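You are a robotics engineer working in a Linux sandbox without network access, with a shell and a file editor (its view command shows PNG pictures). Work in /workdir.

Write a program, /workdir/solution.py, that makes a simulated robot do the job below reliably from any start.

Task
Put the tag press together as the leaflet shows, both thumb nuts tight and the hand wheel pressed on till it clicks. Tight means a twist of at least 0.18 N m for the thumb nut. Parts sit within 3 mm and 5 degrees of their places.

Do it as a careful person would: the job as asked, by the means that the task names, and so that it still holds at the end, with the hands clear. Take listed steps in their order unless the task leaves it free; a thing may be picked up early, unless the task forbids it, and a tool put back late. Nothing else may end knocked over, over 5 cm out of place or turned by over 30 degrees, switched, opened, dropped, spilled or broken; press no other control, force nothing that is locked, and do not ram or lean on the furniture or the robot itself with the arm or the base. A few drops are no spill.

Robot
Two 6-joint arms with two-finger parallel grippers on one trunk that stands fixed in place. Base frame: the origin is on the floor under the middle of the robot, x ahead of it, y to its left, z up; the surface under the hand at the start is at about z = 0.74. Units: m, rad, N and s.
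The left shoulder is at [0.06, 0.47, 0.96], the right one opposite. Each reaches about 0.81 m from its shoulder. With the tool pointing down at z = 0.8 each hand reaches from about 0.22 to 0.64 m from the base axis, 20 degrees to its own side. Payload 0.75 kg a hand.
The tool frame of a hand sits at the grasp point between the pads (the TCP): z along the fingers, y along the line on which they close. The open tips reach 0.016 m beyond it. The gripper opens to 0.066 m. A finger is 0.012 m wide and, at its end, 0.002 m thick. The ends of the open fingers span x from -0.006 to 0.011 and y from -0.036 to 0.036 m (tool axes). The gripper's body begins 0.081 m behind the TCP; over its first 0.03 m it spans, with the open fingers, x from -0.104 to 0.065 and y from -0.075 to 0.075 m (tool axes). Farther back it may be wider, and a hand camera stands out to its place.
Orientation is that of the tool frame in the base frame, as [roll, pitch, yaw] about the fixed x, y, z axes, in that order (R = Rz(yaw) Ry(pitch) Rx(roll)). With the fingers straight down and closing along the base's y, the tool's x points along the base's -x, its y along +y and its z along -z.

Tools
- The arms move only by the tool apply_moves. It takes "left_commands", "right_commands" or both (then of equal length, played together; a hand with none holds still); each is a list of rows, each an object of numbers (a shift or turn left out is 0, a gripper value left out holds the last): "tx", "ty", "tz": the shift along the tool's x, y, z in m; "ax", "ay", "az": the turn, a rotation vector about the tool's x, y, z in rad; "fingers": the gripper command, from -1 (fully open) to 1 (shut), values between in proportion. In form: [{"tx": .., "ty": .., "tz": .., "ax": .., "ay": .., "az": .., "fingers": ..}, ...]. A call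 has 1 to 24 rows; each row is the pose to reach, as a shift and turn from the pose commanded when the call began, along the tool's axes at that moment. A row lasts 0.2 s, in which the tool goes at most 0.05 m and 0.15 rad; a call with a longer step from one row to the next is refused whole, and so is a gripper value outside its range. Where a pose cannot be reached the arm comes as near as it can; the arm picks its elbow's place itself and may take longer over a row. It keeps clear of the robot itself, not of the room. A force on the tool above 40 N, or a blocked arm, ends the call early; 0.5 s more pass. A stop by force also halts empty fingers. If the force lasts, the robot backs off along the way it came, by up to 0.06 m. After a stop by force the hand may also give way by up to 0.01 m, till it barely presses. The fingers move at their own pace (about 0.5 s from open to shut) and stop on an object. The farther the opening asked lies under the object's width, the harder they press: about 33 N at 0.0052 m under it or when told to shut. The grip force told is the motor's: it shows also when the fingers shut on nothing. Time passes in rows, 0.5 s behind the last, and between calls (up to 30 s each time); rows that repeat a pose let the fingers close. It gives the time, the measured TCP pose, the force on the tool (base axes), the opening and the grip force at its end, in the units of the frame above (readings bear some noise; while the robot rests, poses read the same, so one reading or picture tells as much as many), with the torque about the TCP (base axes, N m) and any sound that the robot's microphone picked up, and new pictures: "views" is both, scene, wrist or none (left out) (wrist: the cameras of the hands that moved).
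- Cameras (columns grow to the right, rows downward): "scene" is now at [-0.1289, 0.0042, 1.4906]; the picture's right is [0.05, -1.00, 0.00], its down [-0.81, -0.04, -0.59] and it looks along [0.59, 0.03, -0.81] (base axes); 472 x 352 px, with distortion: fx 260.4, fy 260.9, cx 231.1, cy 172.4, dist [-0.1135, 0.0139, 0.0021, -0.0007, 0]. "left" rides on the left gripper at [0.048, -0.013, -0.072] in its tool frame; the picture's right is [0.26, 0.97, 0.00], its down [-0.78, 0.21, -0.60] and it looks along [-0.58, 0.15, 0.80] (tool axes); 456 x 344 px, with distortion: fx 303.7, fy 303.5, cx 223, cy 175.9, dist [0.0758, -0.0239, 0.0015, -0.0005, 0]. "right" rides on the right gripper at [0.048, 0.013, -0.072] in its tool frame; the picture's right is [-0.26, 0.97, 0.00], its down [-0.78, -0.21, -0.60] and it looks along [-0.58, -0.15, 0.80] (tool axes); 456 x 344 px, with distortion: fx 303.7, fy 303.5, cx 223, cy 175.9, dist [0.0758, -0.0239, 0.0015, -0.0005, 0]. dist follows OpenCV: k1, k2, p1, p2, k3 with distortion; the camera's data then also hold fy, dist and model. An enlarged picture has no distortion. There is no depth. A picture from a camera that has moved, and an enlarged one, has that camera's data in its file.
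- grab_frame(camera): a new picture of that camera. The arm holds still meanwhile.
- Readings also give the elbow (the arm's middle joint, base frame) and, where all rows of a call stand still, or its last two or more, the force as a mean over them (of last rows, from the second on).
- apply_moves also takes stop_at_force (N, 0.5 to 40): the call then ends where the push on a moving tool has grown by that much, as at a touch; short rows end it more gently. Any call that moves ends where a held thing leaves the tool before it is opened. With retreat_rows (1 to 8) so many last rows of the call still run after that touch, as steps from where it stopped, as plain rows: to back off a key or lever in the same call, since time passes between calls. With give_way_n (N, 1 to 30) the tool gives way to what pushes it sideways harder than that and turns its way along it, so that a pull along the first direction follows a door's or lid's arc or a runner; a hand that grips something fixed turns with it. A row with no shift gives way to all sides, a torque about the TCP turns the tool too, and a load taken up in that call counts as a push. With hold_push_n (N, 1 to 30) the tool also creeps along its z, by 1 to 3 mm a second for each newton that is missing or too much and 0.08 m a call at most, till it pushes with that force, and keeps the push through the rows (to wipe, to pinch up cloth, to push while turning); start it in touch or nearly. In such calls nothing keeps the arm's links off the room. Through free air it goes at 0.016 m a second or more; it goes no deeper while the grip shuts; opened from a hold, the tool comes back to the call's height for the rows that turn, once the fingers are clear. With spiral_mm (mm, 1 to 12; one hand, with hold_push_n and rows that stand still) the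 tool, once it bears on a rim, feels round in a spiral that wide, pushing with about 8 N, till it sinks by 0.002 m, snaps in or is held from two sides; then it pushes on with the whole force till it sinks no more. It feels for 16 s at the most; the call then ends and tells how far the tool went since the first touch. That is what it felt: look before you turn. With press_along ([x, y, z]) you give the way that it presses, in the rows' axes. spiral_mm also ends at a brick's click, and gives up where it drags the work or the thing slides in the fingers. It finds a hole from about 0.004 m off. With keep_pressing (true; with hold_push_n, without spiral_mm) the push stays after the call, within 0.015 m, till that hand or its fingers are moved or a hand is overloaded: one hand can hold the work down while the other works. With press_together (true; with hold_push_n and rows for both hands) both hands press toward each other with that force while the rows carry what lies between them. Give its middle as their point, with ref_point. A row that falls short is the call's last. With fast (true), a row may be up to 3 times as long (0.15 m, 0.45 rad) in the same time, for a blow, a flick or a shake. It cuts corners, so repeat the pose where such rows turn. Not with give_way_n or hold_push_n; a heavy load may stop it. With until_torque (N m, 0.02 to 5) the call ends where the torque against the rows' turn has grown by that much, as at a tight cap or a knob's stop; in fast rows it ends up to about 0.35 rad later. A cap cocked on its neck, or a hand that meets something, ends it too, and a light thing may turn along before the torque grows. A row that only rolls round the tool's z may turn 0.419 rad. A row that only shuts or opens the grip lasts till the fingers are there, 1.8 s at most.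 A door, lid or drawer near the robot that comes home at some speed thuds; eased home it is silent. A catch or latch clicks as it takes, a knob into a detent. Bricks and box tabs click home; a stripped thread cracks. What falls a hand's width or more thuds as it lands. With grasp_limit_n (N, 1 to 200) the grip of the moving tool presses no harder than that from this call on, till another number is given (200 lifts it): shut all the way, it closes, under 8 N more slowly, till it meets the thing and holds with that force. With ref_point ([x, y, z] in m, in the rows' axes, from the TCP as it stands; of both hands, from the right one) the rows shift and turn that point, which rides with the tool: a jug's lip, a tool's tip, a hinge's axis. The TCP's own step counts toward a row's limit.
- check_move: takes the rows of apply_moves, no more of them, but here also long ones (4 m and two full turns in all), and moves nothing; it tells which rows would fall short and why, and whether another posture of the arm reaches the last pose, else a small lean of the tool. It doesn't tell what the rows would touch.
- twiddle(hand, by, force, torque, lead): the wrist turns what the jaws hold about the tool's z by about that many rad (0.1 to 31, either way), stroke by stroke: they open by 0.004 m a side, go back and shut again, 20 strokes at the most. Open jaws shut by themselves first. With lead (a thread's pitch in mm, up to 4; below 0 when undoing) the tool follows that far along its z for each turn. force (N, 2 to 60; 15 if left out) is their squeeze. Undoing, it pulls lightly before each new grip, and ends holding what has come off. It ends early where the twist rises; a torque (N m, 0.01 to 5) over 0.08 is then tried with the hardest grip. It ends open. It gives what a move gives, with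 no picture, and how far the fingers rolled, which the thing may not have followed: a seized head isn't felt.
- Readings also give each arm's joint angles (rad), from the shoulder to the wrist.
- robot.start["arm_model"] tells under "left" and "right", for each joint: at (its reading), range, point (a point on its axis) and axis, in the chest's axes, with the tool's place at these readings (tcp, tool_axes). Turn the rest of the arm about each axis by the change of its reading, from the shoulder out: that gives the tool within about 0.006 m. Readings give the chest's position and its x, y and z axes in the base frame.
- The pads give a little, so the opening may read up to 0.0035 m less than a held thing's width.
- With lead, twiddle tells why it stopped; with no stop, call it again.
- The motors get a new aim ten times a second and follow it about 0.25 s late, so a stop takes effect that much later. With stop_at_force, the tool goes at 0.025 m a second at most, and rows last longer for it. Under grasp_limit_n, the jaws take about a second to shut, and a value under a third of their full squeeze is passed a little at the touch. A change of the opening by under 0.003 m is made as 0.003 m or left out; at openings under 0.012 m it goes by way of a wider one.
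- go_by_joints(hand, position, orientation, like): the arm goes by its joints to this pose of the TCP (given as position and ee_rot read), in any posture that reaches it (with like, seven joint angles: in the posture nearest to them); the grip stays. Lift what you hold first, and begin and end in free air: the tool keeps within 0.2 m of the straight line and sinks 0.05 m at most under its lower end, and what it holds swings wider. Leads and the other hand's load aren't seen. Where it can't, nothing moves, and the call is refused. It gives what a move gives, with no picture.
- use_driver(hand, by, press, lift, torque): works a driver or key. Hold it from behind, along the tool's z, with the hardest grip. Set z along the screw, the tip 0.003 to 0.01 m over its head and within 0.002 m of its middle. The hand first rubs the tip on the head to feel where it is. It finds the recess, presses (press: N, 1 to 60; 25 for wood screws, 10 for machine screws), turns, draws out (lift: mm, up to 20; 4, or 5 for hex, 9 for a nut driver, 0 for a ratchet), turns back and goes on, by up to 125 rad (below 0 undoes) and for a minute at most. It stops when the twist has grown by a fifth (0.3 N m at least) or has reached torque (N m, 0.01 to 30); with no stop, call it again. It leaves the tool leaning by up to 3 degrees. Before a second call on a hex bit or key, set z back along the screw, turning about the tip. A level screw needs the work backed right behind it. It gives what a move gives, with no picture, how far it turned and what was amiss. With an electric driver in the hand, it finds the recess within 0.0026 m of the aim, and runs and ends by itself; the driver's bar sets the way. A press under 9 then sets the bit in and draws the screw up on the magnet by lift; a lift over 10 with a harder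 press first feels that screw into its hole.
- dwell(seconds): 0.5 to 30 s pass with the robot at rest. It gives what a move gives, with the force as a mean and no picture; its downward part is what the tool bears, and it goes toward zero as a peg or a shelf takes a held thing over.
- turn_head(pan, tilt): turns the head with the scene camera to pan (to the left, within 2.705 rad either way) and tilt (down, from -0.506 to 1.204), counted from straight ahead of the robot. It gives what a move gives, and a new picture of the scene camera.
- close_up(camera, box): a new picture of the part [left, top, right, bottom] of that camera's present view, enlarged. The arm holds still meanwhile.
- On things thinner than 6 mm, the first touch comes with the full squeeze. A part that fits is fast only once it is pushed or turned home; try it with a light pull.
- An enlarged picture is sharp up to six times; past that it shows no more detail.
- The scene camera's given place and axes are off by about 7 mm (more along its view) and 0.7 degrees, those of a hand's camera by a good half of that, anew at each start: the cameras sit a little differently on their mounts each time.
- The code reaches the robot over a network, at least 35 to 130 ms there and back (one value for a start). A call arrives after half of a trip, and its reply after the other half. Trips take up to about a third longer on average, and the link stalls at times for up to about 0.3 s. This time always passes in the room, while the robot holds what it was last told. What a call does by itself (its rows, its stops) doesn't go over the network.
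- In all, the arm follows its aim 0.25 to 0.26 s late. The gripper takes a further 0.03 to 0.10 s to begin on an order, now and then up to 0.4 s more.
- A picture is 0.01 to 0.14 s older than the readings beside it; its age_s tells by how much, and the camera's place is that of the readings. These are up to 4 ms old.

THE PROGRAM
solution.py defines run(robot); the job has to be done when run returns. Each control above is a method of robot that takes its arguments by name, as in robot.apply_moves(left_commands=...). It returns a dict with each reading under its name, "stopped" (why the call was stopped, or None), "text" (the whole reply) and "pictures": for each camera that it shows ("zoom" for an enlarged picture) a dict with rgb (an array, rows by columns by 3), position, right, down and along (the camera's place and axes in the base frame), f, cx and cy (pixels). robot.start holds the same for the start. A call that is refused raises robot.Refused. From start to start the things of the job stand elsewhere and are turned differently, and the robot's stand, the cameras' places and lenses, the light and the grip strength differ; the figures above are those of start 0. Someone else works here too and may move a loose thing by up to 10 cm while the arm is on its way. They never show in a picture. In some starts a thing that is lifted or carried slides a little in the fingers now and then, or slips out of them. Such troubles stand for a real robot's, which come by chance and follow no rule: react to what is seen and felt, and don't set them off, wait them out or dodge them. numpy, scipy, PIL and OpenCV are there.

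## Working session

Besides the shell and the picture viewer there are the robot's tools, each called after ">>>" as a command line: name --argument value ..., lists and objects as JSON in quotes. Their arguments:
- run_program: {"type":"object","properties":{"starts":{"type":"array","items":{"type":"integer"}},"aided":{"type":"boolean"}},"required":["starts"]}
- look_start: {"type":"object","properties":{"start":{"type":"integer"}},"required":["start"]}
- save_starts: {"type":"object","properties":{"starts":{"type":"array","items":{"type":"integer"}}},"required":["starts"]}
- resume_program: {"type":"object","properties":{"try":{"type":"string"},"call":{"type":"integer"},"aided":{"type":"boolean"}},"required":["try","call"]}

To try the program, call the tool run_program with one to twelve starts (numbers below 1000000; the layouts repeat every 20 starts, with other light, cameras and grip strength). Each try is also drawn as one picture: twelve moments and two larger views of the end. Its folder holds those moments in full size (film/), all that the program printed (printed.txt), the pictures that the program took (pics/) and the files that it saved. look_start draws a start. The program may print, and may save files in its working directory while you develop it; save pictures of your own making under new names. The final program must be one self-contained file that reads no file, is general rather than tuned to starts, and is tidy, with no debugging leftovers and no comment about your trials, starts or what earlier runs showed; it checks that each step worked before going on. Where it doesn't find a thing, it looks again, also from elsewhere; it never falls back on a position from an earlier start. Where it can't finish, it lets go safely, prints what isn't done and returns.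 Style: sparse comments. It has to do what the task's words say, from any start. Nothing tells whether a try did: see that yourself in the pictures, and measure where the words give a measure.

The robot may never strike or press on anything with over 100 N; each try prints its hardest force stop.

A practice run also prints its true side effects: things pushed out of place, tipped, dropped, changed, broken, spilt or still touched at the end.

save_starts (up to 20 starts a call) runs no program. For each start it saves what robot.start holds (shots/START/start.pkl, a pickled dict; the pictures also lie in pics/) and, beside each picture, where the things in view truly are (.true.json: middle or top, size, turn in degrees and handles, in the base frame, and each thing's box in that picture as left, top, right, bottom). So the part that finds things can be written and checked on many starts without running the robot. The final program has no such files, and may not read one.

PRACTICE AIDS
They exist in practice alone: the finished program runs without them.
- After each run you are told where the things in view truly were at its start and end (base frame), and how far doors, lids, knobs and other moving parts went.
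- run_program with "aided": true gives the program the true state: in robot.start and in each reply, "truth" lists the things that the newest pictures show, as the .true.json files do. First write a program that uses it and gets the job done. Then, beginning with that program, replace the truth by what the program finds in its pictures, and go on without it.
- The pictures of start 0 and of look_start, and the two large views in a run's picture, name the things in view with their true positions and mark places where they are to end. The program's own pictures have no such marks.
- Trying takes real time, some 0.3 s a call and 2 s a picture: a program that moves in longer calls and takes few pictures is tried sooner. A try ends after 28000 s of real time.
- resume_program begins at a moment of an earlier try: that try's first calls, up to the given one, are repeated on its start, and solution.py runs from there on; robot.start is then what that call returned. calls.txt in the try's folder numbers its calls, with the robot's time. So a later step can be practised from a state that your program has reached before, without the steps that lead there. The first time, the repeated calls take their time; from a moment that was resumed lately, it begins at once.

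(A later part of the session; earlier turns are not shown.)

```bash
cd /workdir && cat src/d_shapes.py src/d_zkinds.py src/e_kin.py src/f_arm.py
```

```text
# ---------------------------------------------------------------- the things, as drawn in the leaflet

SIDES = (-1, 1)
TABLE_HEIGHT, BOARD_THICKNESS = 740.0, 6.0
POST_TOP, STUD_TOP, STUD = 100.0, 121.5, np.array([20.0, -43.0])
SILL, REST, SHAFT = 24.0, 53.0, 5.0


def frame_shape():
    arc = np.arange(4) * np.pi / 6
    solids = [Solid([(i * (82.8 + 1.8 * np.cos(u) * np.cos(v)), j * (59.8 + 1.8 * np.cos(u) * np.sin(v)),
                      6 + k * (4.2 + 1.8 * np.sin(u)))
                     for i in SIDES for j in SIDES for k in SIDES for u in arc for v in arc[::3]], 'smooth')]
    for j in SIDES:
        x, y = j * STUD
        solids += [box((-12.3, 12.3), (36 * j, 50 * j), (12, SILL)),
                   cylinder((x, y, POST_TOP), (x, y, STUD_TOP - 0.8), 3.8),
                   cylinder((x, y, STUD_TOP - 0.8), (x, y, STUD_TOP), 3.8, 3.0)]
        for i in SIDES:
            solids += [Solid([(i * x, j * y, z) for x in (12.3, 28) for y in (36, 50) for z in (12, 98.1)]
                             + [(i * x, j * y, POST_TOP) for x in (13.7, 28) for y in (37.4, 48.6)]),
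                       box((34.2 * i, 81.5 * i), (20.2 * j, 33.2 * j), (12, REST)),
                       box((62 * i, 81.5 * i), (29.4 * j, 33.2 * j), (REST, 55.6))]
    return Shape(solids, pitch=2.5)


def flanges(z):
    return [box((12 * i, 16 * i), (7.3 * j, 10.2 * j), z) for i in SIDES for j in SIDES]


def bearing_shape():
    prongs = [Solid([(i * x, y, z) for x in (5.2, 12) for y in (-10.2, 10.2) for z in (-26, 23.8)]
                    + [(i * x, y, 26) for x in (7.4, 12) for y in (-10.2, 10.2)]) for i in SIDES]
    return Shape(prongs + flanges((-26, 26)) + [box((-5.2, 5.2), (-10.2, 10.2), (-26, -16))], pitch=1.5)


def roller_shape(reach):
    return Shape([cylinder((0, -31.7, 0), (0, 31.7, 0), 14), cylinder((0, 0.3 - reach, 0), (0, -31.7, 0), SHAFT),
                  cylinder((0, 31.7, 0), (0, 56.7, 0), SHAFT)], pitch=1.5)


def nut_shape():
    body = Solid([(14 * np.cos(a), 14 * np.sin(a), z) for a in np.arange(12) * np.pi / 6 for z in (-4, 8)])
    return Shape([body, cylinder((0, 0, -8), (0, 0, -4), 8)], [((0, 0, 8 * k), EZ, 4.3) for k in SIDES], pitch=1)


def wheel_shape():
    return Shape([cylinder((0, 0, -22), (0, 0, -6), 10), cylinder((0, 0, -6), (0, 0, 4.2), 27),
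                  cylinder((0, 0, 4.2), (0, 0, 6), 27, 25.2)], [((0, 0, 6), EZ, 20)], pitch=1.5)


def plate_shape(x, y, holes=()):
    return Shape([box((-x, x), (-y, y), (-4, 4))], [((*c, 4), EZ, 4.7) for c in holes], pitch=2)


FRAME = frame_shape()
BOARD_HALF, BOARD_MIDDLE = np.array([145.0, 280.0]), np.array([-10.0, 0.0])
BOARD = Shape([box(*(BOARD_MIDDLE + np.outer(SIDES, BOARD_HALF)).T, (-BOARD_THICKNESS, 0))], pitch=5)
WORK_AREA = Shape([box((-400, 165), (-700, 700), (-BOARD_THICKNESS, 0), 'plain')])
WORLD = np.eye(4)
LEVELS = -BOARD_THICKNESS, 0, 12, REST + 8, POST_TOP + 8
LEAFLET_FOOT, LEAFLET_LEAN = 154.0, 0.36


# ---------------------------------------------------------------- the hand

PAD = np.array([2.9, 0.0, 8.0])
FULL_OPENING = 66.0


def finger_tip(side, width, kind):
    return Solid([(x, side * (width / 2 + 0.2 + y), 16 - 40 * d) for d in (0, 1)
                  for x in (-2.1 - 13.1 * d, 7.9 + 10.7 * d) for y in (3.2 * d, 1.1 + 12.6 * d)], kind)


def finger_tips(width):
    shape = Shape([finger_tip(j, width, 'smooth') for j in SIDES], pitch=0.8)
    shape.rows = shape.rows[shape.rows[:, 2] > -4]
    return shape


def finger_solids(width):
    solids = []
    for j in SIDES:
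        w = width / 2
        solids += [finger_tip(j, width, 'plain'),
                   Solid([(x, j * (w + y), -24) for x in (-15.2, 18.6) for y in (3.2, 17)]
                         + [(x, j * (w + y), -36) for x in (-19.5, 22) for y in (4.2, 23)]
                         + [(x, j * (w + y), -54) for x in (-26, 24) for y in (5.6, 27)], 'plain'),
                   Solid([(x, j * (w + y), z) for y in (5, 26.5)
                          for x, z in ((20, -33), (29, -39), (32.5, -46), (31, -53), (20, -58))], 'plain'),
                   box((-19, 25), (j * (w + 5.6), j * (w + 27)), (-80, -54), 'plain')]
    return solids


def palm_solids(camera):
    x, y, z = camera
    return [box((-21, 27), (-76, 76), (-110, -79), 'plain'), box((-30, 35), (-45, 45), (-110, -88), 'plain'),
            box((20, x + 15), (y - 12, y + 12), (z - 17, z + 7), 'plain'),
            box((-106, -30), (-24, 24), (-145, -96), 'plain'), box((-32, 32), (-28, 28), (-215, -110), 'plain')]


def surface_points(solids, pitch):
    """Points on the solids' faces, about pitch apart."""
    out = []
    for s in solids:
        for a, b, c in s.points[s.faces]:
            n = int(max(np.linalg.norm(b - a), np.linalg.norm(c - a), np.linalg.norm(c - b)) / pitch * 2) + 1
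            u, v = np.meshgrid(np.arange(n + 1), np.arange(n + 1))
            keep = u + v <= n
            out.append(a + np.outer(u[keep] / n, b - a) + np.outer(v[keep] / n, c - a))
    P = np.vstack(out)
    P = P[np.unique(np.round(P / pitch), axis=0, return_index=True)[1]]
    return np.vstack([P] + [s.points for s in solids])


# ---------------------------------------------------------------- kinds of parts

class Grip:
    """The tool's pose in a part's axes: pads at centre, closing along across, fingers along toward."""

    def __init__(self, centre, across, toward, width, cost=0.0):
        across, toward = unit(across), unit(toward)
        self.T = pose(centre, np.c_[np.cross(across, toward), across, toward]) @ pose(-PAD)
        self.width, self.cost = width, cost


def grips(centres, across, toward, width, tilts):
    """Grips at each (centre, cost), tilted about the closing line, with the hand either way round."""
    return [Grip(c, way * np.asarray(across), rot(np.asarray(across) * tilt * DEG) @ toward, width, cost)
            for c, cost in centres for tilt in tilts for way in SIDES]


def turns(axis, count):
    return [turn(axis, 2 * np.pi * k / count) for k in range(count)]


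class Kind:
    """A kind of part. Its twins are the turns that change nothing, its lies the ways it can rest on a top.

    It goes into a seat along way, past rims that begin so many mm short of the seat. It may lie ready on a stand.
    """

    def __init__(self, name, shape, colour, twins, lies, grips, seats, rims, way=-EZ, stand=None, lift=0.0):
        self.name, self.shape, self.grips, self.stand, self.lift = name, shape, grips, stand, lift
        self.seats, self.rims, self.way = seats, rims, way
        self.colour, self.twins = np.array(colour), np.array(twins)
        self.lies = [pose((0, 0, -apply(T, shape.points)[:, 2].min())) @ T for T in lies]
        self.radius = np.linalg.norm(shape.points, axis=1).max()
        self.points = surface_points(shape.solids, 4)
        self.tools = self.twins[None] @ np.array([g.T for g in grips])[:, None]

    def yaws(self, lie, step):
        """Turns about the vertical that give different looks."""
        turned = lie @ self.twins @ inv(lie)
        return np.arange(0, 2 * np.pi / (turned[:, 2, 2] > 0.999).sum() - 1e-6, step * DEG)

    def nearest(self, T, like):
        """The twin of a pose that is turned least against another pose."""
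        return T @ self.twins[np.einsum('ij,nji->n', like[:3, :3].T @ T[:3, :3], self.twins[:, :3, :3]).argmax()]

    def levelled(self, T):
        """The nearest pose that lies flat (on a top at height 0), and the angle to it."""
        ups = np.array([(lie @ self.twins)[:, 2, :3] for lie in self.lies])
        i, j = np.unravel_index((ups @ T[2, :3]).argmax(), ups.shape[:2])
        up = T[:3, :3] @ ups[i, j]
        return pose((*T[:2, 3], self.lies[i][2, 3]), align(up, EZ) @ T[:3, :3]), np.arccos(min(up[2], 1))


class Part:
    def __init__(self, kind, T):
        self.kind, self.T, self.seat = kind, T, None


UPRIGHT, ON_SIDE, ON_END, UPSIDE_DOWN = np.eye(4), turn(EX, np.pi / 2), turn(EY, np.pi / 2), turn(EX, np.pi)
HALF_TURN = turns(EZ, 2)
TILTS = range(-60, 61, 5)
ROLLER_GRIPS = [((0, y, 2.5), abs(y) / 40) for y in (-20, -10, 0, 10, 20)]
FLATS, NUT_GRIP, PITCH, THREAD = rot(EZ * 15 * DEG) @ EY, 5.5, 1.25, 7.0
RAILS = Shape([box((-17, 17), (-16, 16), (0, 4), 'plain')])
GREY, STEEL = ((-0.23, -0.08, -0.11), (0.35, 0.05, 0.05)), ((-0.28, -0.09, -0.15), (0.45, 0.08, 0.09))
BLACK, BRASS = ((-0.78, -0.08, -0.19), (0.22, 0.07, 0.08)), ((-0.36, 0.13, 0.38), (0.35, 0.08, 0.15))
PINK, RED = ((-0.3, 0.53, -0.33), (0.35, 0.14, 0.08)), ((-0.43, 0.9, -0.31), (0.35, 0.2, 0.1))
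TEAL = (-0.05, -0.37, -0.11), (0.3, 0.1, 0.07)

BEARING = Kind('forked bearing', bearing_shape(), GREY, HALF_TURN, [UPRIGHT, ON_SIDE, ON_END, UPSIDE_DOWN],
               grips([((10, 0, 16), 0), ((-10, 0, 16), 0)], EY, -EZ, 20.4, TILTS)
               + grips([((9, 0, -12), 1)], EY, -EX, 20.4, TILTS)
               + grips([((0, 7, 12), 1.5), ((0, 7, -12), 1.5)], EX, -EY, 32, TILTS),
               [pose((0, 43 * j, SILL + 26)) for j in SIDES], [POST_TOP - SILL])
BLACK_ROLLER = Kind('black roller', roller_shape(57), BLACK, [a @ b for a in turns(EY, 36) for b in HALF_TURN], [UPRIGHT],
                    grips(ROLLER_GRIPS, EX, -EZ, 28, range(0, 56, 5)), [pose((0, 0, SILL + 10 + SHAFT))], [66, 51, 42, 9], stand=RAILS)
BED = Kind('bed plate', plate_shape(78, 29), TEAL, HALF_TURN, [UPRIGHT],
           grips([((x, 0, 6), (-x - 35) / 30) for x in (-35, -45, -55)], EY, -EZ, 58, TILTS),
           [pose((0, 0, REST + 4))], [48, 23, 3], stand=Shape([box((-55, 55), (-28, 28), (0, 10), 'plain')]), lift=10)
STEEL_ROLLER = Kind('steel roller', roller_shape(78), STEEL, turns(EY, 36), [UPRIGHT],
                    grips(ROLLER_GRIPS, EX, -EZ, 28, range(-55, 56, 5)), [pose((0, 0, REST + 22))], [30, 15, 6], stand=RAILS)
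BLOCK = Kind('brass block', Shape([box((-12, 12), (-10.2, 10.2), (-9.5, 9.5))] + flanges((-9.5, 9.5)), pitch=1), BRASS,
             [a @ b for a in HALF_TURN for b in turns(EX, 2)], [UPRIGHT, ON_SIDE, ON_END],
             grips([((0, 0, 4), 0), ((0, 0, 8), 0.3), ((0, 0, 10.5), 0.8), ((-7, 0, 9), 0.8)], EY, -EZ, 20.4, TILTS)
             + grips([((6, 0, 0), 1)], EY, -EX, 20.4, range(0, 31, 5))
             + grips([((0, 7, 3), 1), ((0, 7, -3), 1)], EX, -EY, 32, range(0, 56, 5)),
             [pose((0, 43 * j, REST + 22 + SHAFT + 9.5)) for j in SIDES], [20.5, 9])
BRIDGE = Kind('bridge', plate_shape(28, 52, [STUD, -STUD]), PINK, HALF_TURN, [UPRIGHT],
              grips([((0, y, z), -y / 40 + z / 10) for y in (0, -12, -24) for z in (2, 7)], EX, -EZ, 56, TILTS),
              [pose((0, 0, POST_TOP + 4))], [STUD_TOP - POST_TOP], stand=Shape([box((-27, 27), (-45, 45), (0, 10), 'plain')]), lift=10)
NUT = Kind('thumb nut', nut_shape(), BLACK, turns(EZ, 12), [UPRIGHT, ON_SIDE, UPSIDE_DOWN],
           grips([((0, 0, NUT_GRIP), 0)], FLATS, -EZ, 27, range(0, 51, 5)),
           [pose((*(j * STUD), POST_TOP + 16 + THREAD)) for j in SIDES], [STUD_TOP - POST_TOP - 8 - THREAD])
WHEEL = Kind('hand wheel', wheel_shape(), RED, turns(EZ, 24), [UPRIGHT, turn(EX, 45 * DEG), UPSIDE_DOWN],
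             [g for tilt in range(0, 61, 5) for g in grips([((0, 0, 0), (tilt / 20) ** 2)], EY, -EZ, 54, [tilt])], [pose((0, -86, REST + 22)) @ turn(EX, np.pi / 2)], [14], EY)
KINDS = BEARING, BLACK_ROLLER, BED, STEEL_ROLLER, BLOCK, BRIDGE, NUT, WHEEL


# ---------------------------------------------------------------- kinematics

def spin(axis, angles):
    """Rotations about one axis by many angles."""
    K = np.cross(np.eye(3), axis)
    a = np.asarray(angles, float)[..., None, None]
    return np.eye(3) + np.sin(a) * K + (1 - np.cos(a)) * (K @ K)


def angle_about(axis, a, b):
    return np.arctan2(np.cross(a, b) @ axis, (a * b).sum(-1) - (a @ axis) * (b @ axis))


class Chain:
    """Forward and inverse kinematics of one arm, from the model that the robot gives."""
    JOINTS = [0, 1, 3, 4, 5, 6]

    def __init__(self, model, chest):
        given = {key: np.array(model[key], float)[self.JOINTS] for key in ('range', 'point', 'axis', 'at')}
        self.limits = given['range']
        self.points = apply(chest, 1000 * given['point'])
        self.axes = unit(given['axis']) @ chest[:3, :3].T
        axes = Rotation.from_matrix(np.array(model['tool_axes']).T).as_matrix()
        self.tool = chest @ pose(1000 * np.array(model['tcp']), axes)
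        self.tool, self.points, self.axes = self.frames(-given['at'])
        self.shoulder, elbow, wrist = self.points[[1, 2, 4]]
        self.wrist = apply(inv(self.tool), wrist)
        self.upper, self.fore = elbow - self.shoulder, wrist - elbow
        self.length = np.linalg.norm(self.upper) + np.linalg.norm(self.fore)

    def frames(self, q):
        """The tool's pose, and each joint's point and axis."""
        T, points, axes = np.eye(4), [], []
        for p, a, angle in zip(self.points, self.axes, q):
            points.append(apply(T, p))
            axes.append(T[:3, :3] @ a)
            R = rot(a * angle)
            T = T @ pose(p - R @ p, R)
        return T @ self.tool, np.array(points), np.array(axes)

    def forward(self, q):
        return self.frames(q)[0]

    def inverse(self, T):
        """Joint angles (elbow up, wrist bent down) for one pose or many, and the reach left over."""
        A = self.axes
        w = T[..., :3, :3] @ self.wrist + T[..., :3, 3] - self.shoulder
        stretch = np.linalg.norm(w, axis=-1)
        a, b = np.linalg.norm(self.upper), np.linalg.norm(self.fore)
        q0 = angle_about(A[0], np.cross(A[1], EZ), w)
        q2 = np.arccos(np.clip((stretch ** 2 - a * a - b * b) / (2 * a * b), -1, 1))
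        q2 = q2 - angle_about(A[2], self.upper, self.fore)
        R = spin(A[0], q0)
        q1 = angle_about(A[1], self.upper + spin(A[2], q2) @ self.fore, (w[..., None, :] @ R)[..., 0, :])
        R = np.swapaxes(R @ spin(A[1], q1) @ spin(A[2], q2), -1, -2) @ T[..., :3, :3] @ self.tool[:3, :3].T
        q4 = np.arccos(np.clip((R @ A[5]) @ A[5], -1, 1))
        q3 = angle_about(A[3], spin(A[4], q4) @ A[5], R @ A[5])
        R = np.swapaxes(spin(A[3], q3) @ spin(A[4], q4), -1, -2) @ R
        return np.stack([q0, q1, q2, q3, q4, angle_about(A[5], A[4], R @ A[4])], -1), self.length - stretch


# ---------------------------------------------------------------- the arms

class Trouble(Exception):
    """A step went wrong in a way that another try may mend."""


class Slipped(Trouble):
    pass


class Arm:
    """One arm. Poses are true ones in the frame's axes; joint angles are those of the readings."""
    # joint offsets, base, camera mount, sag of shoulder, elbow and wrist
    UNCERTAIN = np.r_[np.array([1, 1, 1, 2, 2, 3]) * DEG, 10, 10, 10, np.array([0.4, 0.4, 0.8]) * DEG,
                      5, 5, 5, np.full(3, 0.5 * DEG), np.full(4, 0.5 * DEG)]
    # how far the joints hang below their command, and how far friction holds them back either way
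    SAG = np.array([0, 0.5, 0.3, 0, 0, 0]) * DEG
    PLAY = np.array([[-0.24, -0.8, -0.4, -0.04, -0.12, -0.28], [0.24, 0.42, 0.28, 0.04, 0.12, 0.28]]) * DEG
    STIFFNESS = np.array([72, 140, 133, 36, 36, 18])

    def __init__(self, robot, name):
        start = robot.start
        self.robot, self.name = robot, name
        self.side = 1 if name == 'left' else -1
        chest = pose(1000 * np.array(start['chest position']), np.array(start['chest axes']).T)
        self.chain = Chain(start['arm_model'][name], chest)
        self.read(start)
        self.aim, self.play_range, self.fingers = self.q, self.PLAY.copy(), -1.0
        self.lens = View(start['pictures'][name])
        self.told_mount = inv(self.reading) @ self.lens.told
        self.mount, self.origin, self.nudge = self.told_mount, np.eye(4), np.eye(4)
        self.errors, self.sightings = np.zeros(len(self.UNCERTAIN)), []
        self.held = self.grip = self.in_hand = None
        self._hands = {}
        self.home = self.chain.inverse(pose((270, 420 * self.side, 1000), DOWN))[0]

    def read(self, reply):
        get = lambda key: np.array(reply[f'{self.name}_{key}'], float)
        self.reading = pose(1000 * get('position'), Rotation.from_euler('xyz', get('ee_rot')).as_matrix())
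        q, joints = self.chain.inverse(self.reading)[0], get('joint angles')[Chain.JOINTS]
        self.q = q if np.abs(q - joints).max() < 0.02 else joints
        self.width, self.moment, self.reply = 1000 * float(get('width')), get('moment'), reply
        self.force = get('mean force' if f'{self.name}_mean force' in reply else 'ft_force')

    # calibration

    def bent(self, q, errors):
        _, points, axes = self.chain.frames(q)
        lever = np.cross(points[5] - points, -EZ)
        sag = (lever * axes).sum(1)[1:5] / [500, 300, 100, 100]
        return errors[:6] + np.r_[0, errors[18:] * sag, 0]

    def base(self, errors):
        return pose(self.chain.shoulder) @ screw(errors[6:12]) @ pose(-self.chain.shoulder)

    def model(self, q, errors):
        """The camera's pose in the robot's base frame."""
        return self.base(errors) @ self.chain.forward(q + self.bent(q, errors)) @ self.told_mount @ screw(errors[12:18])

    def camera(self, q=None):
        return self.origin @ self.nudge @ self.model(self.q if q is None else q, self.errors)

    def tool(self, q=None):
        return self.camera(q) @ inv(self.mount)

    def rough_joints(self, T):
        """Joint angles for one tool pose or many, sag left out, and the reach left over."""
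        e = self.errors
        q, spare = self.chain.inverse(inv(self.origin @ self.nudge @ self.base(e)) @ T @ self.mount
                                      @ inv(self.told_mount @ screw(e[12:18])))
        return q - e[:6], spare

    def joints(self, T):
        q = self.rough_joints(T)[0]
        return q + self.errors[:6] - self.bent(q + self.errors[:6] - self.bent(q, self.errors), self.errors)

    def strain(self, T):
        """How awkward it is to hold the tool so: 0 is easy, infinite is out of reach."""
        q, spare = self.rough_joints(T)
        room = np.minimum(q - self.chain.limits[:, 0], self.chain.limits[:, 1] - q).min(-1) / DEG
        bend, roll = q[..., 4] / DEG, np.abs(q[..., 3]) / DEG
        cost = sum(np.maximum(1 - x, 0) ** 2 * 3 for x in ((spare - 4) / 30, (room - 6) / 20, (bend - 12) / 25))
        return np.where((spare > 4) & (room > 6) & (bend > 12) & (roll < 125), cost, np.inf)

    def within_reach(self, T):
        """The pose, drawn toward the shoulder if it lies too far out."""
        for _ in range(3):
            spare = self.rough_joints(T)[1]
            if spare < 3.5:
                inward = apply(self.origin, self.chain.shoulder) - apply(T, self.chain.wrist)
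                T = pose(unit(inward * [1, 1, 0]) * (4 - spare)) @ T
        return T

    def calibrate(self, camera, info):
        """Takes in the camera's measured pose; info is in the camera's axes."""
        camera, floor = inv(self.origin) @ camera, np.linalg.inv(spread(0.25, 0.12))
        weight = np.linalg.cholesky(np.linalg.inv(np.linalg.inv(info + spread(30, 10)) + floor)).T
        self.sightings = [s for s in self.sightings if np.abs(s[0] - self.q).max() > 3 * DEG][-15:]
        self.sightings.append((self.q, inv(camera), weight))

        def misfit(x):
            return np.concatenate([w @ twist(back @ self.model(q, x * self.UNCERTAIN))
                                   for q, back, w in self.sightings] + [x])

        x = self.errors / self.UNCERTAIN
        for _ in range(2 if len(self.sightings) < 4 else 1):
            r = misfit(x)
            J = np.array([misfit(x + d) - r for d in 1e-3 * np.eye(len(x))]).T / 1e-3
            x = x - np.linalg.lstsq(J, r, rcond=None)[0]
        self.errors = x * self.UNCERTAIN
        model = self.model(self.q, self.errors)
        rest = np.linalg.solve(info + spread(0.4, 0.15), info @ twist(inv(model) @ camera))
        self.nudge = model @ screw(rest) @ inv(model)

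    def hand(self, width=None):
        """The fingers' shape, the palm's shape, and points on both."""
        width = round(self.width if width is None else width)
        if width not in self._hands:
            fingers, palm = finger_solids(width), palm_solids(self.told_mount[:3, 3])
            self._hands[width] = (Shape(fingers), Shape(palm), surface_points(fingers, 4), surface_points(palm, 10))
        return self._hands[width]

    def bulk(self):
        """Points on the hand and on what it holds, in the tool's axes."""
        held = [apply(self.in_hand, self.held.kind.points)] if self.held else []
        return np.vstack([self.hand()[2][::3], self.hand()[3]] + held)

    # moving

    def tension(self):
        """How far the motors' aims lead the joints, going by the force that they report."""
        _, points, axes = self.chain.frames(self.q)
        torque = np.r_[np.cross(axes[:3], points[4] - points[:3]) @ self.force / 1000, axes[3:] @ self.moment]
        return -torque / self.STIFFNESS * [1, 1, 1, 0.3, 1, 1]

    def play(self, aims, free=False, **options):
        """Sends joint aims, one row each, and lets the arm settle. Returns why the call was stopped, if it was."""
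        aims, start = list(aims) + [aims[-1]] * 2, self.aim
        for end in range((len(aims) - 1) % 24 + 1, len(aims) + 1, 24):
            back, rows = inv(self.chain.forward(self.aim - self.SAG)), []
            for aim in aims[max(end - 24, 0):end]:
                x = twist(back @ self.chain.forward(aim - self.SAG)) * [0.001, 0.001, 0.001, 1, 1, 1]
                rows.append(dict(zip(('tx', 'ty', 'tz', 'ax', 'ay', 'az', 'fingers'), map(float, [*x, self.fingers]))))
            self.read(self.robot.apply_moves(**{f'{self.name}_commands': rows}, **options))
            self.aim = aims[end - 1]
            if self.reply['stopped']:
                self.aim = self.q + self.tension()
                note('stopped', self.name, self.reply['stopped'])  #dev
                return self.reply['stopped']
        trust = min(0.4 + 2 * np.abs(self.aim - start)[:5].max(), 1) * np.repeat([1, free], 3)
        self.aim = self.aim + trust * (self.q + self.tension() - self.aim)
        return None

    def rows_along(self, aims, pace):
        """Fills in aims on the way, at most pace mm a row."""
        rows, last = [], self.aim
        for aim in aims:
            x = twist(inv(self.chain.forward(last)) @ self.chain.forward(aim))
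            n = int(max(np.linalg.norm(x[:3]) / pace, np.linalg.norm(aim - last) / min(0.135, 0.03 + pace / 300))) + 1
            while True:
                part = [last + (aim - last) * k / n for k in range(n + 1)]
                T = [self.chain.forward(q - self.SAG) for q in part]
                steps = np.array([twist(inv(a) @ b) for a, b in zip(T, T[1:])]).reshape(n, 2, 3)
                if (np.linalg.norm(steps, axis=2) < [46, 0.138]).all():
                    break
                n += 1
            rows += part[1:]
            last = aim
        return rows

    def wind_up(self, force, point):
        """How far the aims must lead the joints for a point in the hand to push with this force."""
        T, points, axes = self.chain.frames(self.q)
        return np.cross(axes, apply(T, point) - points) @ (force @ self.origin[:3, :3]) / 1000 / self.STIFFNESS

    def aims_for(self, path, force=None):
        """Aims for a path of joint angles, each joint led by what its friction and the force take."""
        lead, last, aims = np.clip(self.aim - self.q, *self.play_range), self.q, []
        load = 0 if force is None else self.wind_up(force, self.in_hand[:3, 3] if self.held else PAD)
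        for q in path:
            moves = np.abs(q - last) > 0.08 * DEG
            lead, last = np.where(moves, np.where(q < last, *self.play_range), lead), np.where(moves, q, last)
            aims.append(q + lead + load)
        return aims

    def line(self, A, B, step=12.0):
        """Joint angles along the straight way from tool pose A to B."""
        x = twist(inv(A) @ B)
        n = int(max(np.linalg.norm(x[:3]) / step, np.linalg.norm(x[3:]) / 0.08)) + 1
        return [self.joints(self.within_reach(A @ screw(x * (k + 1) / n))) for k in range(n)]

    def run(self, path, pace, force=None):
        """Follows a path of joint angles. Without a force it lies in free air, and teaches the joints' friction."""
        last = path[-1] - ([self.q] + path)[-2]
        stopped = self.play(self.rows_along(self.aims_for(path, force), pace), force is None)
        if self.held and (self.width < self.grip.width - 6 or stopped and 'left' in stopped):
            raise Slipped(f'the {self.held.kind.name} slipped out of the fingers')
        if stopped:
            raise Trouble(f'the {self.name} arm was stopped: {stopped}')
        if force is None:
            felt = np.clip(self.tension(), 2 * self.PLAY[0], 2 * self.PLAY[1])
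            self.play_range += 0.2 * (np.outer(SIDES, last) > 0.5 * DEG) * (felt - self.play_range)

    def move(self, T, pace=13.0, force=None):
        self.run(self.line(self.tool(), T), pace, force)

    def ease(self):
        """Stops pushing."""
        self.play(self.rows_along([self.q + self.play_range.mean(0)], 10))

    def set_opening(self, width):
        self.fingers = float(np.clip(1 - 2 * width / FULL_OPENING, -1, 1))

    def open_to(self, width):
        self.set_opening(width)
        self.play([self.aim])

    def look(self):
        return View(self.robot.grab_frame(camera=self.name)['pictures'][self.name])
```

```bash
cd /workdir && cat src/g_scene.py src/h_bench.py
```

```text
# ---------------------------------------------------------------- finding things with the scene camera

class Scene:
    """Where everything is. The frame's axes serve as the world's: the board's top is at height 0."""
    NEAR = (-20, 0), (-20, 200), (-20, -220)
    FAR = (-230, 230), (-230, -230), (0, 480), (0, -480)

    def __init__(self, robot):
        self.robot, self.parts, self.stands = robot, [], []
        self.wide = self.camera = self.board_tone = None
        self.press = FRAME

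    def things(self, *skip):
        return [(FRAME, WORLD)] + [(p.kind.shape, p.T) for p in self.parts if p not in skip]

    def seated(self):
        return [p for p in self.parts if p.seat is not None]

    def loose(self, *skip):
        return [(p.kind.shape, p.T) for p in self.parts if p.seat is None and p not in skip]

    def update_press(self):
        """The frame and the parts in it, as one landmark."""
        self.press = Shape(FRAME.solids + [s.moved(p.T) for p in self.seated() for s in p.kind.shape.solids], pitch=2.5)

    def support(self, xy):
        """The height of the top that a thing would lie on there."""
        column = np.c_[np.tile(xy[:2], (112, 1)), np.arange(112) + 0.5]
        solid = self.press.holds(column)
        if solid.any():
            return column[solid, 2].max() + 0.5
        return 0.0 if (np.abs(xy[:2] - BOARD_MIDDLE) < BOARD_HALF).all() else -BOARD_THICKNESS

    def close_up(self, pixel, zoom):
        size = np.array([self.wide.w, self.wide.h])
        half = size / zoom / 2
        middle = np.clip(pixel, half, size - half)
        box = [int(v) for v in np.r_[middle - half, middle + half]]
        return View(self.robot.close_up(camera='scene', box=box)['pictures']['zoom'])

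    def close_up_of(self, point, zoom=4):
        return self.close_up(self.wide.project(apply(inv(self.camera), point)), zoom)

    def find_frame(self):
        """Places the scene camera by the frame. Returns the pose of the robot's base."""
        for pan, tilt in ((0, 0.95), (0.5, 0.9), (-0.5, 0.9), (0, 0.7)):
            self.wide = wide = View(self.robot.turn_head(pan=pan, tilt=tilt)['pictures']['scene'])
            tone = wide.tone - np.median(wide.tone, (0, 1))
            pink = cv2.blur(((tone[..., 1] > 0.3) & (tone[..., 2] < 0)).astype(np.float32), (21, 21))
            for row, col in peaks(pink, 3, 21):
                view = self.close_up(np.array([col, row]), 4)
                middle = on_level(wide, wide.told, (col, row), TABLE_HEIGHT + 40)
                guesses = [pose((*middle[:2], TABLE_HEIGHT + BOARD_THICKNESS), rot(EZ * yaw * DEG))
                           for yaw in range(-40, 41, 5)]
                fit = search((view, view.told, []), FRAME, guesses, 40, spread((30, 30, 8), (0.8, 0.8, 10)))[0]
                snap('frame', view, view.told, [(FRAME, fit.T)], f'{fit.score:.2f}')  #dev
                if fit.score > 0.43:
                    level = pose((*fit.T[:2, 3], TABLE_HEIGHT + BOARD_THICKNESS), rot(EZ * yaw_of(fit.T)))
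                    self.camera = inv(fit.T) @ view.told
                    bare = view.cover(BOARD, inv(self.camera)) & ~view.cover(FRAME, inv(self.camera))
                    self.board_tone = np.median(view.tone[bare], 0)
                    return inv(level)
        raise Trouble('the press frame was not found')

    def foreground(self, view):
        """The pixels that show neither board, table, frame nor a seated part."""
        back, tone = inv(self.camera), view.tone - self.board_tone
        board = view.cover(BOARD, back).astype(np.uint8)
        table = np.median(tone[board == 0], 0) if (board == 0).any() else np.zeros(3)
        rim = np.ones((7, 7), np.uint8)
        known = (cv2.dilate(board, rim) > 0) & (np.linalg.norm(tone / (0.3, 0.06, 0.06), axis=2) < 1)
        known |= (cv2.erode(board, rim) == 0) & (np.linalg.norm((tone - table) / (0.17, 0.07, 0.07), axis=2) < 1)
        for shape, T, colour in [(FRAME, WORLD, PINK)] + [(p.kind.shape, p.T, p.kind.colour) for p in self.seated()]:
            known |= (cv2.dilate(view.cover(shape, back @ T).astype(np.uint8), rim) > 0) & (likeness(tone, colour) > 0.02)
        return ~known & view.cover(WORK_AREA, back)

    def lying_poses(self, kind, view, cam, pixel, step):
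        """The poses in which a part seen at this pixel may lie."""
        guesses = []
        for lie in kind.lies:
            turned = [turn(EZ, yaw) @ lie for yaw in kind.yaws(lie, step)]
            for level in LEVELS:
                spot = on_level(view, cam, pixel, level + lie[2, 3])
                if any(abs(self.support(spot[:2] + d) - level) < 2 for d in ((0, 0), (8, 8), (-8, 8), (8, -8), (-8, -8))):
                    guesses += [pose((*spot[:2], level or kind.lift)) @ T for T in turned]
            spot = on_level(view, cam, pixel, lie[2, 3] - 2)
            out = spot[:2] - BOARD_MIDDLE
            beyond = np.abs(out) - BOARD_HALF
            for k in np.nonzero(beyond > -kind.radius)[0]:
                if lie is kind.lies[0] and beyond.max() < kind.radius < 40:
                    axis = np.cross(EZ, np.eye(3)[k] * np.sign(out[k]))
                    guesses += [pose(spot, rot(axis * tilt * DEG) @ T[:3, :3]) for T in turned for tilt in (20, 40)]
        return guesses

    def candidates(self, kind, view, free):
        match = likeness(view.tone - self.board_tone, kind.colour)
        size = int(min(kind.radius, 40) * 1.3 * view.f[0] / np.linalg.norm(self.camera[:3, 3])) | 1
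        near, far = (cv2.GaussianBlur((match * free).astype(np.float32), (0, 0), size / k) for k in (3, 1))
        blurred = near - 1.5 * far
        found = []
        for row, col in peaks(blurred, 4 + len(kind.seats), size):
            if blurred[row, col] < 0.05:
                break
            guesses = self.lying_poses(kind, view, self.camera, (col, row), 15 if kind.radius < 40 else 6)
            shot = view, self.camera, [(s, T, 0.5) for s, T in self.things()]
            for fit in search(shot, kind.shape, guesses or [WORLD], int(kind.radius / 2 + 6),
                              spread((15, 15, 1.5), (4, 4, 15)), keep=8):
                covered = view.cover(kind.shape, inv(self.camera) @ fit.T)
                whole = view.inside(view.project(apply(inv(self.camera) @ fit.T, kind.shape.points))).mean()
                around = (cv2.dilate(covered.astype(np.uint8), np.ones((13, 13), np.uint8)) > 0) & ~covered
                if covered.any():
                    fit.score *= whole * np.sqrt(min(1, (match * (0.3 + 0.7 * free))[covered].mean() / 0.55))
                    fit.score *= 1 - (match * free)[around].mean()
                    found.append(fit)
        return found

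    def survey(self):
        """Looks for every part that is not yet in its seat."""
        views = []
        for spots in (self.NEAR, self.FAR):
            views += [self.close_up_of((*spot, 20)) for spot in spots]
            self.parts = self.seated()
            free = [self.foreground(view) for view in views]
            for kind in (BED, BRIDGE, WHEEL, BLOCK, BLACK_ROLLER, NUT, BEARING, STEEL_ROLLER):
                if not self.missing(kind):
                    continue
                fits = [fit for view, mask in zip(views, free) for fit in self.candidates(kind, view, mask)]
                for fit in sorted(fits, key=lambda f: -f.score):
                    core = apply(fit.T, 0.8 * kind.points[::5])
                    if any(s.holds(apply(inv(T), core)).mean() > 0.08 for s, T in self.things()):
                        continue
                    note('survey', kind.name, fit.score, fit.count, tw(fit.T), 'taken' if fit.score > 0.3 and self.missing(kind) else '')  #dev
                    if fit.score < 0.3 or not self.missing(kind):
                        break
                    self.parts.append(Part(kind, fit.T))
                    for view, mask in zip(views, free):
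                        mask &= ~view.cover(kind.shape, inv(self.camera) @ fit.T)
            if not any(self.missing(kind) for kind in KINDS):
                break
        self.stands = self.stands or [(p.kind.stand, pose((*p.T[:2, 3], 0), rot(EZ * yaw_of(p.T))))
                                      for p in self.parts if p.kind.stand]
        for view in views[1:]: snap('survey', view, self.camera, self.things())  #dev

    def missing(self, kind):
        return len(kind.seats) - sum(p.kind is kind for p in self.parts)


# ---------------------------------------------------------------- moving among the things, and the hands' cameras

class Bench(Scene):
    def __init__(self, robot):
        super().__init__(robot)
        self.arms, self.origin = [Arm(robot, 'left'), Arm(robot, 'right')], None

    def set_origin(self, origin):
        self.origin = origin
        for arm in self.arms:
            arm.origin = origin

    def track_frame(self):
        """Takes note if the board has slid."""
        view = self.close_up_of((0, 0, 40))
        shot = view, self.camera, [(s, T, 0.6) for s, T in self.loose()]
        fit = search(shot, self.press, [WORLD], 24, spread((15, 15, 0.05), (0.02, 0.02, 4)), keep=2)[0]
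        note('track', fit.score, fit.count, tw(fit.T))  #dev
        if fit.score > 0.4 and np.linalg.norm(twist(fit.T) * [1, 1, 0, 0, 0, 100]) > 0.8:
            back = inv(pose((*fit.T[:2, 3], 0), rot(EZ * yaw_of(fit.T))))
            self.camera = back @ self.camera
            self.set_origin(back @ self.origin)

    def gap(self, P, *skip):
        """How near the points come to anything, up to 20 mm."""
        x, _, z = P.T
        gap = min(20, z.min() + BOARD_THICKNESS, (LEAFLET_FOOT + LEAFLET_LEAN * z - x).min() + 5)
        for shape, T in [(BOARD, WORLD)] + self.stands + self.things(*skip):
            Q = apply(inv(T), P)
            near = ((Q > shape.low - gap) & (Q < shape.high + gap)).all(1)
            if near.any():
                gap = min(gap, shape.depth(Q[near]).min())
        return gap

    def hand_gaps(self, arm, T, width, part=None):
        """The room round the fingers, and round the rest of the hand, but for the part itself."""
        fingers, _, on_fingers, on_palm = arm.hand(width)
        corners = apply(inv(T), np.vstack([apply(U, shape.points) for shape, U in self.things(part)]))
        corners = corners[(np.abs(corners) < 85).all(1)]
        poke = fingers.depth(corners).min() if len(corners) else 20
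        return min(poke, self.gap(apply(T, on_fingers), part)), self.gap(apply(T, on_palm), part)

    def travel(self, arm, T):
        """Takes the tool to a pose in free air, over whatever is in the way."""
        for other in self.arms:
            if other is not arm:
                self.park(other)
        P, start = arm.bulk(), arm.tool()
        ends = [(apply(U, P), self.gap(apply(U, P))) for U in (start, T)]
        for height in (0, 25, 50, 75, 100, 120, 140, 165, 200):
            A, B = (arm.within_reach(raised(U, max(0, height - Q[:, 2].min()))) for U, (Q, _) in zip((start, T), ends))
            a, b = arm.joints(A), arm.joints(B)
            n = int(np.abs(b - a) @ [600, 600, 450, 200, 200, 120] / 22) + 1
            across = [a + (b - a) * (k + 1) / n for k in range(n)]
            up, down = arm.line(start, A, 20), arm.line(B, T, 20)
            needs = [min(ends[0][1] - 1.5, 4)] * len(up) + [min(ends[1][1] - 1.5, 4)] * len(down)
            needs += [min(14, ends[0][1] - 1 + 8 * k + height / 10, ends[1][1] - 1 + height / 10 + 8 * (n - 1 - k))
                      for k in range(n)]
            if all(self.gap(apply(arm.tool(q), P)) > need for q, need in zip(up + down + across, needs)):
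                break
        note('travel', arm.name, tw(T), 'height', height)  #dev
        pace = 25 if arm.held else 40
        arm.run(up[-1:] + across[-1:] if len(up) < 3 else up + across[-1:], pace)
        if np.abs(offset(T, B)[:3]).max() > 1:
            arm.move(T, 20)

    def park(self, arm):
        if np.abs(arm.q - arm.home).max() > 5 * DEG:
            if self.origin is None:
                arm.run([arm.home], 40)
            else:
                arms, self.arms = self.arms, [arm]
                try:
                    self.travel(arm, arm.tool(arm.home))
                finally:
                    self.arms = arms

    def shot(self, arm, view, things):
        """A hand's picture, with the things that may hide what is sought in it."""
        tool = arm.tool()
        others = [(arm.hand()[0], tool, 1.5)] + [(s, T, 0.6) for s, T in things]
        if arm.held:
            others.append((arm.held.kind.shape, tool @ arm.in_hand, 1.0))
        return view, arm.camera(), others

    def sight(self, arm, view, least=110):
        """Corrects the arm's calibration by what its camera shows of the frame."""
        shot = self.shot(arm, view, self.loose())
        if len(arm.sightings) < 3:
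            about = [shot[1] @ pose((0, 0, d)) @ turn(EZ, a * DEG) @ inv(shot[1]) for a in (-6, -3, 0, 3, 6) for d in (-12, 0, 12)]
            fit = search(shot, self.press, about, 60, spread(20, 5), keep=6)[0]
        else:
            fit = search(shot, self.press, [WORLD], 16, spread(3, 1), keep=2)[0]
        good = fit.count > least and fit.score > 0.42
        if fit.count > least: snap('sight', view, shot[1], [(self.press, fit.T, shot[2])], f'{fit.score:.2f} {fit.count} {tw(fit.T).round(1)}')  #dev
        if good:
            camera = inv(fit.T) @ shot[1]
            R, t = camera[:3, :3], camera[:3, 3]
            carry = np.block([[R, np.cross(np.eye(3), t) @ R], [0 * R, R]])
            arm.calibrate(camera, carry.T @ fit.info @ carry)
        return good

    def sight_near(self, arm, T):
        """Corrects the calibration from the nearest place to this pose where the frame shows past the held part."""
        P, best = arm.bulk(), (-np.inf, None)
        around = [(arm.hand()[0], inv(arm.mount), 1.5), (arm.held.kind.shape, inv(arm.mount) @ arm.in_hand, 1.0)]
        shifts = [(x, y, z) for x in range(-75, 76, 25) for y in range(-75, 76, 25) for z in (5, 35)]
        for shift in sorted(shifts, key=np.linalg.norm):
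            U, far = pose(shift) @ T, np.linalg.norm(shift) * 2.5
            if 260 - far < best[0]:
                break
            if arm.strain(U) < 4 and self.gap(apply(U, P)) > 10:
                back = inv(U @ arm.mount)
                seen = arm.lens.outline(self.press, back, around)[0]
                if min(len(seen), 260) - far > best[0]:
                    best = min(len(seen), 260) - far, U
        if best[1] is not None:
            self.travel(arm, best[1])
            self.sight(arm, arm.look())

    def calibrate(self, arm):
        """Looks at the frame from several sides, to learn where the hand and its camera truly are."""
        shoulder, stances = unit(apply(self.origin, arm.chain.shoulder) * [1, 1, 0]), []
        for yaw in range(-180, 180, 20):
            options = []
            for tilt in range(0, 51, 10):
                R = rot(np.cross(EZ, shoulder) * tilt * DEG) @ rot(EZ * yaw * DEG) @ DOWN
                T = pose((0, 0, 55), R) @ pose(-arm.mount[:3, 3] - 230 * arm.mount[:3, 2])
                T = raised(T, max(0, 150 - apply(T, arm.bulk())[:, 2].min()))
                if apply(T, arm.bulk())[:, 0].max() < 170:
                    options.append((arm.strain(T) + tilt / 100, tilt, T))
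            if options and min(options)[0] < 2:
                stances.append(min(options)[2])
        stances.sort(key=lambda T: arm.joints(T)[5])
        chosen = np.linspace(0, len(stances) - 1, 5).round().astype(int) if stances else []
        views = []
        for k, index in enumerate(list(chosen) + list(range(1, len(stances), 3))):
            arm.set_opening((FULL_OPENING, 44, 24)[k % 3])
            self.travel(arm, stances[index])
            views.append((arm.look(), finger_tips(arm.width)))
            if self.sight(arm, views[-1][0]) and len(arm.sightings) >= 5:
                break
        if len(arm.sightings) < 3:
            arm.sightings = []
            raise Trouble(f'the {arm.name} hand could not see the frame')
        arm.mount = pose(-self.find_fingers(arm, views)) @ arm.told_mount
        note('calibrated', arm.name, arm.errors[:6] / DEG, arm.errors[6:9], arm.errors[9:12] / DEG, arm.errors[12:15], arm.errors[15:] / DEG)  #dev

    @staticmethod
    def find_fingers(arm, views):
        """How far the fingertips lie from where the hand's camera expects them."""
        shots = [((view, arm.told_mount, []), tips) for view, tips in views]
        depths = [pose(d * arm.told_mount[:3, 2]) for d in range(-24, 25, 2)]
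        guesses = [fit.T for shot, tips in shots for fit in search(shot, tips, depths, 40, spread(6, 0.05), keep=8)[:3]]
        trials = [[refine([shot], tips, T, spread(0.7, 0.05), reaches=(3, 2)) for shot, tips in shots] for T in guesses]
        best = max(trials, key=lambda fits: sum(fit.score for fit in fits))
        info = [fit.info[:3, :3] + 0.1 * np.eye(3) for fit in best]
        for fits in sorted(trials, key=lambda fits: -sum(fit.score for fit in fits))[:6]: note('tips', np.array([f.score for f in fits]), np.mean([f.T[:3, 3] for f in fits], 0), np.std([f.T[:3, 3] for f in fits], 0))  #dev
        for (shot, tips), fit in zip(shots, best): snap('tips', shot[0], shot[1], [(tips, fit.T)], f'{fit.score:.2f}')  #dev
        return np.linalg.solve(sum(info), sum(w @ fit.T[:3, 3] for w, fit in zip(info, best)))

    def locate(self, arm, part, known=False):
        """Finds a loose part exactly, in a picture from the hand."""
        kind, view = part.kind, arm.look()
        self.sight(arm, view, 240)
        shot, cam = self.shot(arm, view, self.things(part)), arm.camera()
        pixel = view.project(apply(inv(cam), part.T[:3, 3]))
        prior = spread((12, 12, 3), (5, 5, 12))
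        fit = search(shot, kind.shape, [part.T], 36, prior, blur=3)[0]
        guesses = [] if known else self.lying_poses(kind, view, cam, pixel, 15 if kind.radius < 40 else 5)
        if guesses:
            other = search(shot, kind.shape, guesses, 36, prior, keep=10, blur=3)[0]
            other.T = kind.nearest(other.T, part.T)
            alike = np.linalg.norm(offset(other.T, part.T)[3:]) < 60 * DEG
            note('  locate', fit.score, fit.count, 'other', other.score, other.count, alike)  #dev
            fit = other if other.score > fit.score + (0 if alike else 0.1) else fit
        flat, angle = kind.levelled(fit.T)
        level = min(LEVELS + (kind.lift,), key=lambda z: abs(fit.T[2, 3] - flat[2, 3] - z))
        if angle < 6 * DEG and abs(fit.T[2, 3] - flat[2, 3] - level) < 3.5:
            lying = refine([shot], kind.shape, fit.T, spread((5, 5, 0.3), (0.3, 0.3, 5)), raised(flat, level), (4, 2, 2))
            fit = lying if lying.score > 0.85 * fit.score else fit
        snap('locate', view, cam, [(kind.shape, fit.T, shot[2])], f'{fit.score:.2f} {fit.count} {(offset(fit.T, part.T) * [1, 1, 1, 57, 57, 57]).round(1)}')  #dev
        if fit.score < 0.33 or fit.count < 40:
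            raise Trouble(f'the {kind.name} is not where it was seen')
        part.T = fit.T

    def check_hold(self, arm, view):
        """Measures how the held part sits in the fingers. Returns how far it had moved there."""
        kind, before = arm.held.kind, arm.in_hand
        shot = view, arm.mount, [(arm.hand()[0], WORLD, 1.2)]
        kept = refine([shot], kind.shape, before, spread((1.2, 0.5, 1.2), (0.8, 2, 0.8)))
        turned = [pose(PAD) @ turn(EY, a * DEG) @ pose(-PAD) @ before for a in range(-24, 25, 4)]
        slid = search(shot, kind.shape, turned, 30, spread((6, 0.7, 6), (1, 5, 1)), keep=5)[0]
        fit = slid if slid.score * slid.count > 1.15 * kept.score * kept.count and slid.score > 0.35 else kept
        snap('hold', view, arm.mount, [(kind.shape, fit.T, shot[2])], f'{kept.score:.2f} {slid.score:.2f} {fit.count} {(offset(fit.T, before) * [1, 1, 1, 57, 57, 57]).round(1)}')  #dev
        if fit.score > 0.25:
            arm.in_hand = fit.T
        return np.linalg.norm(apply(arm.in_hand, kind.points) - apply(before, kind.points), axis=1).max()
```

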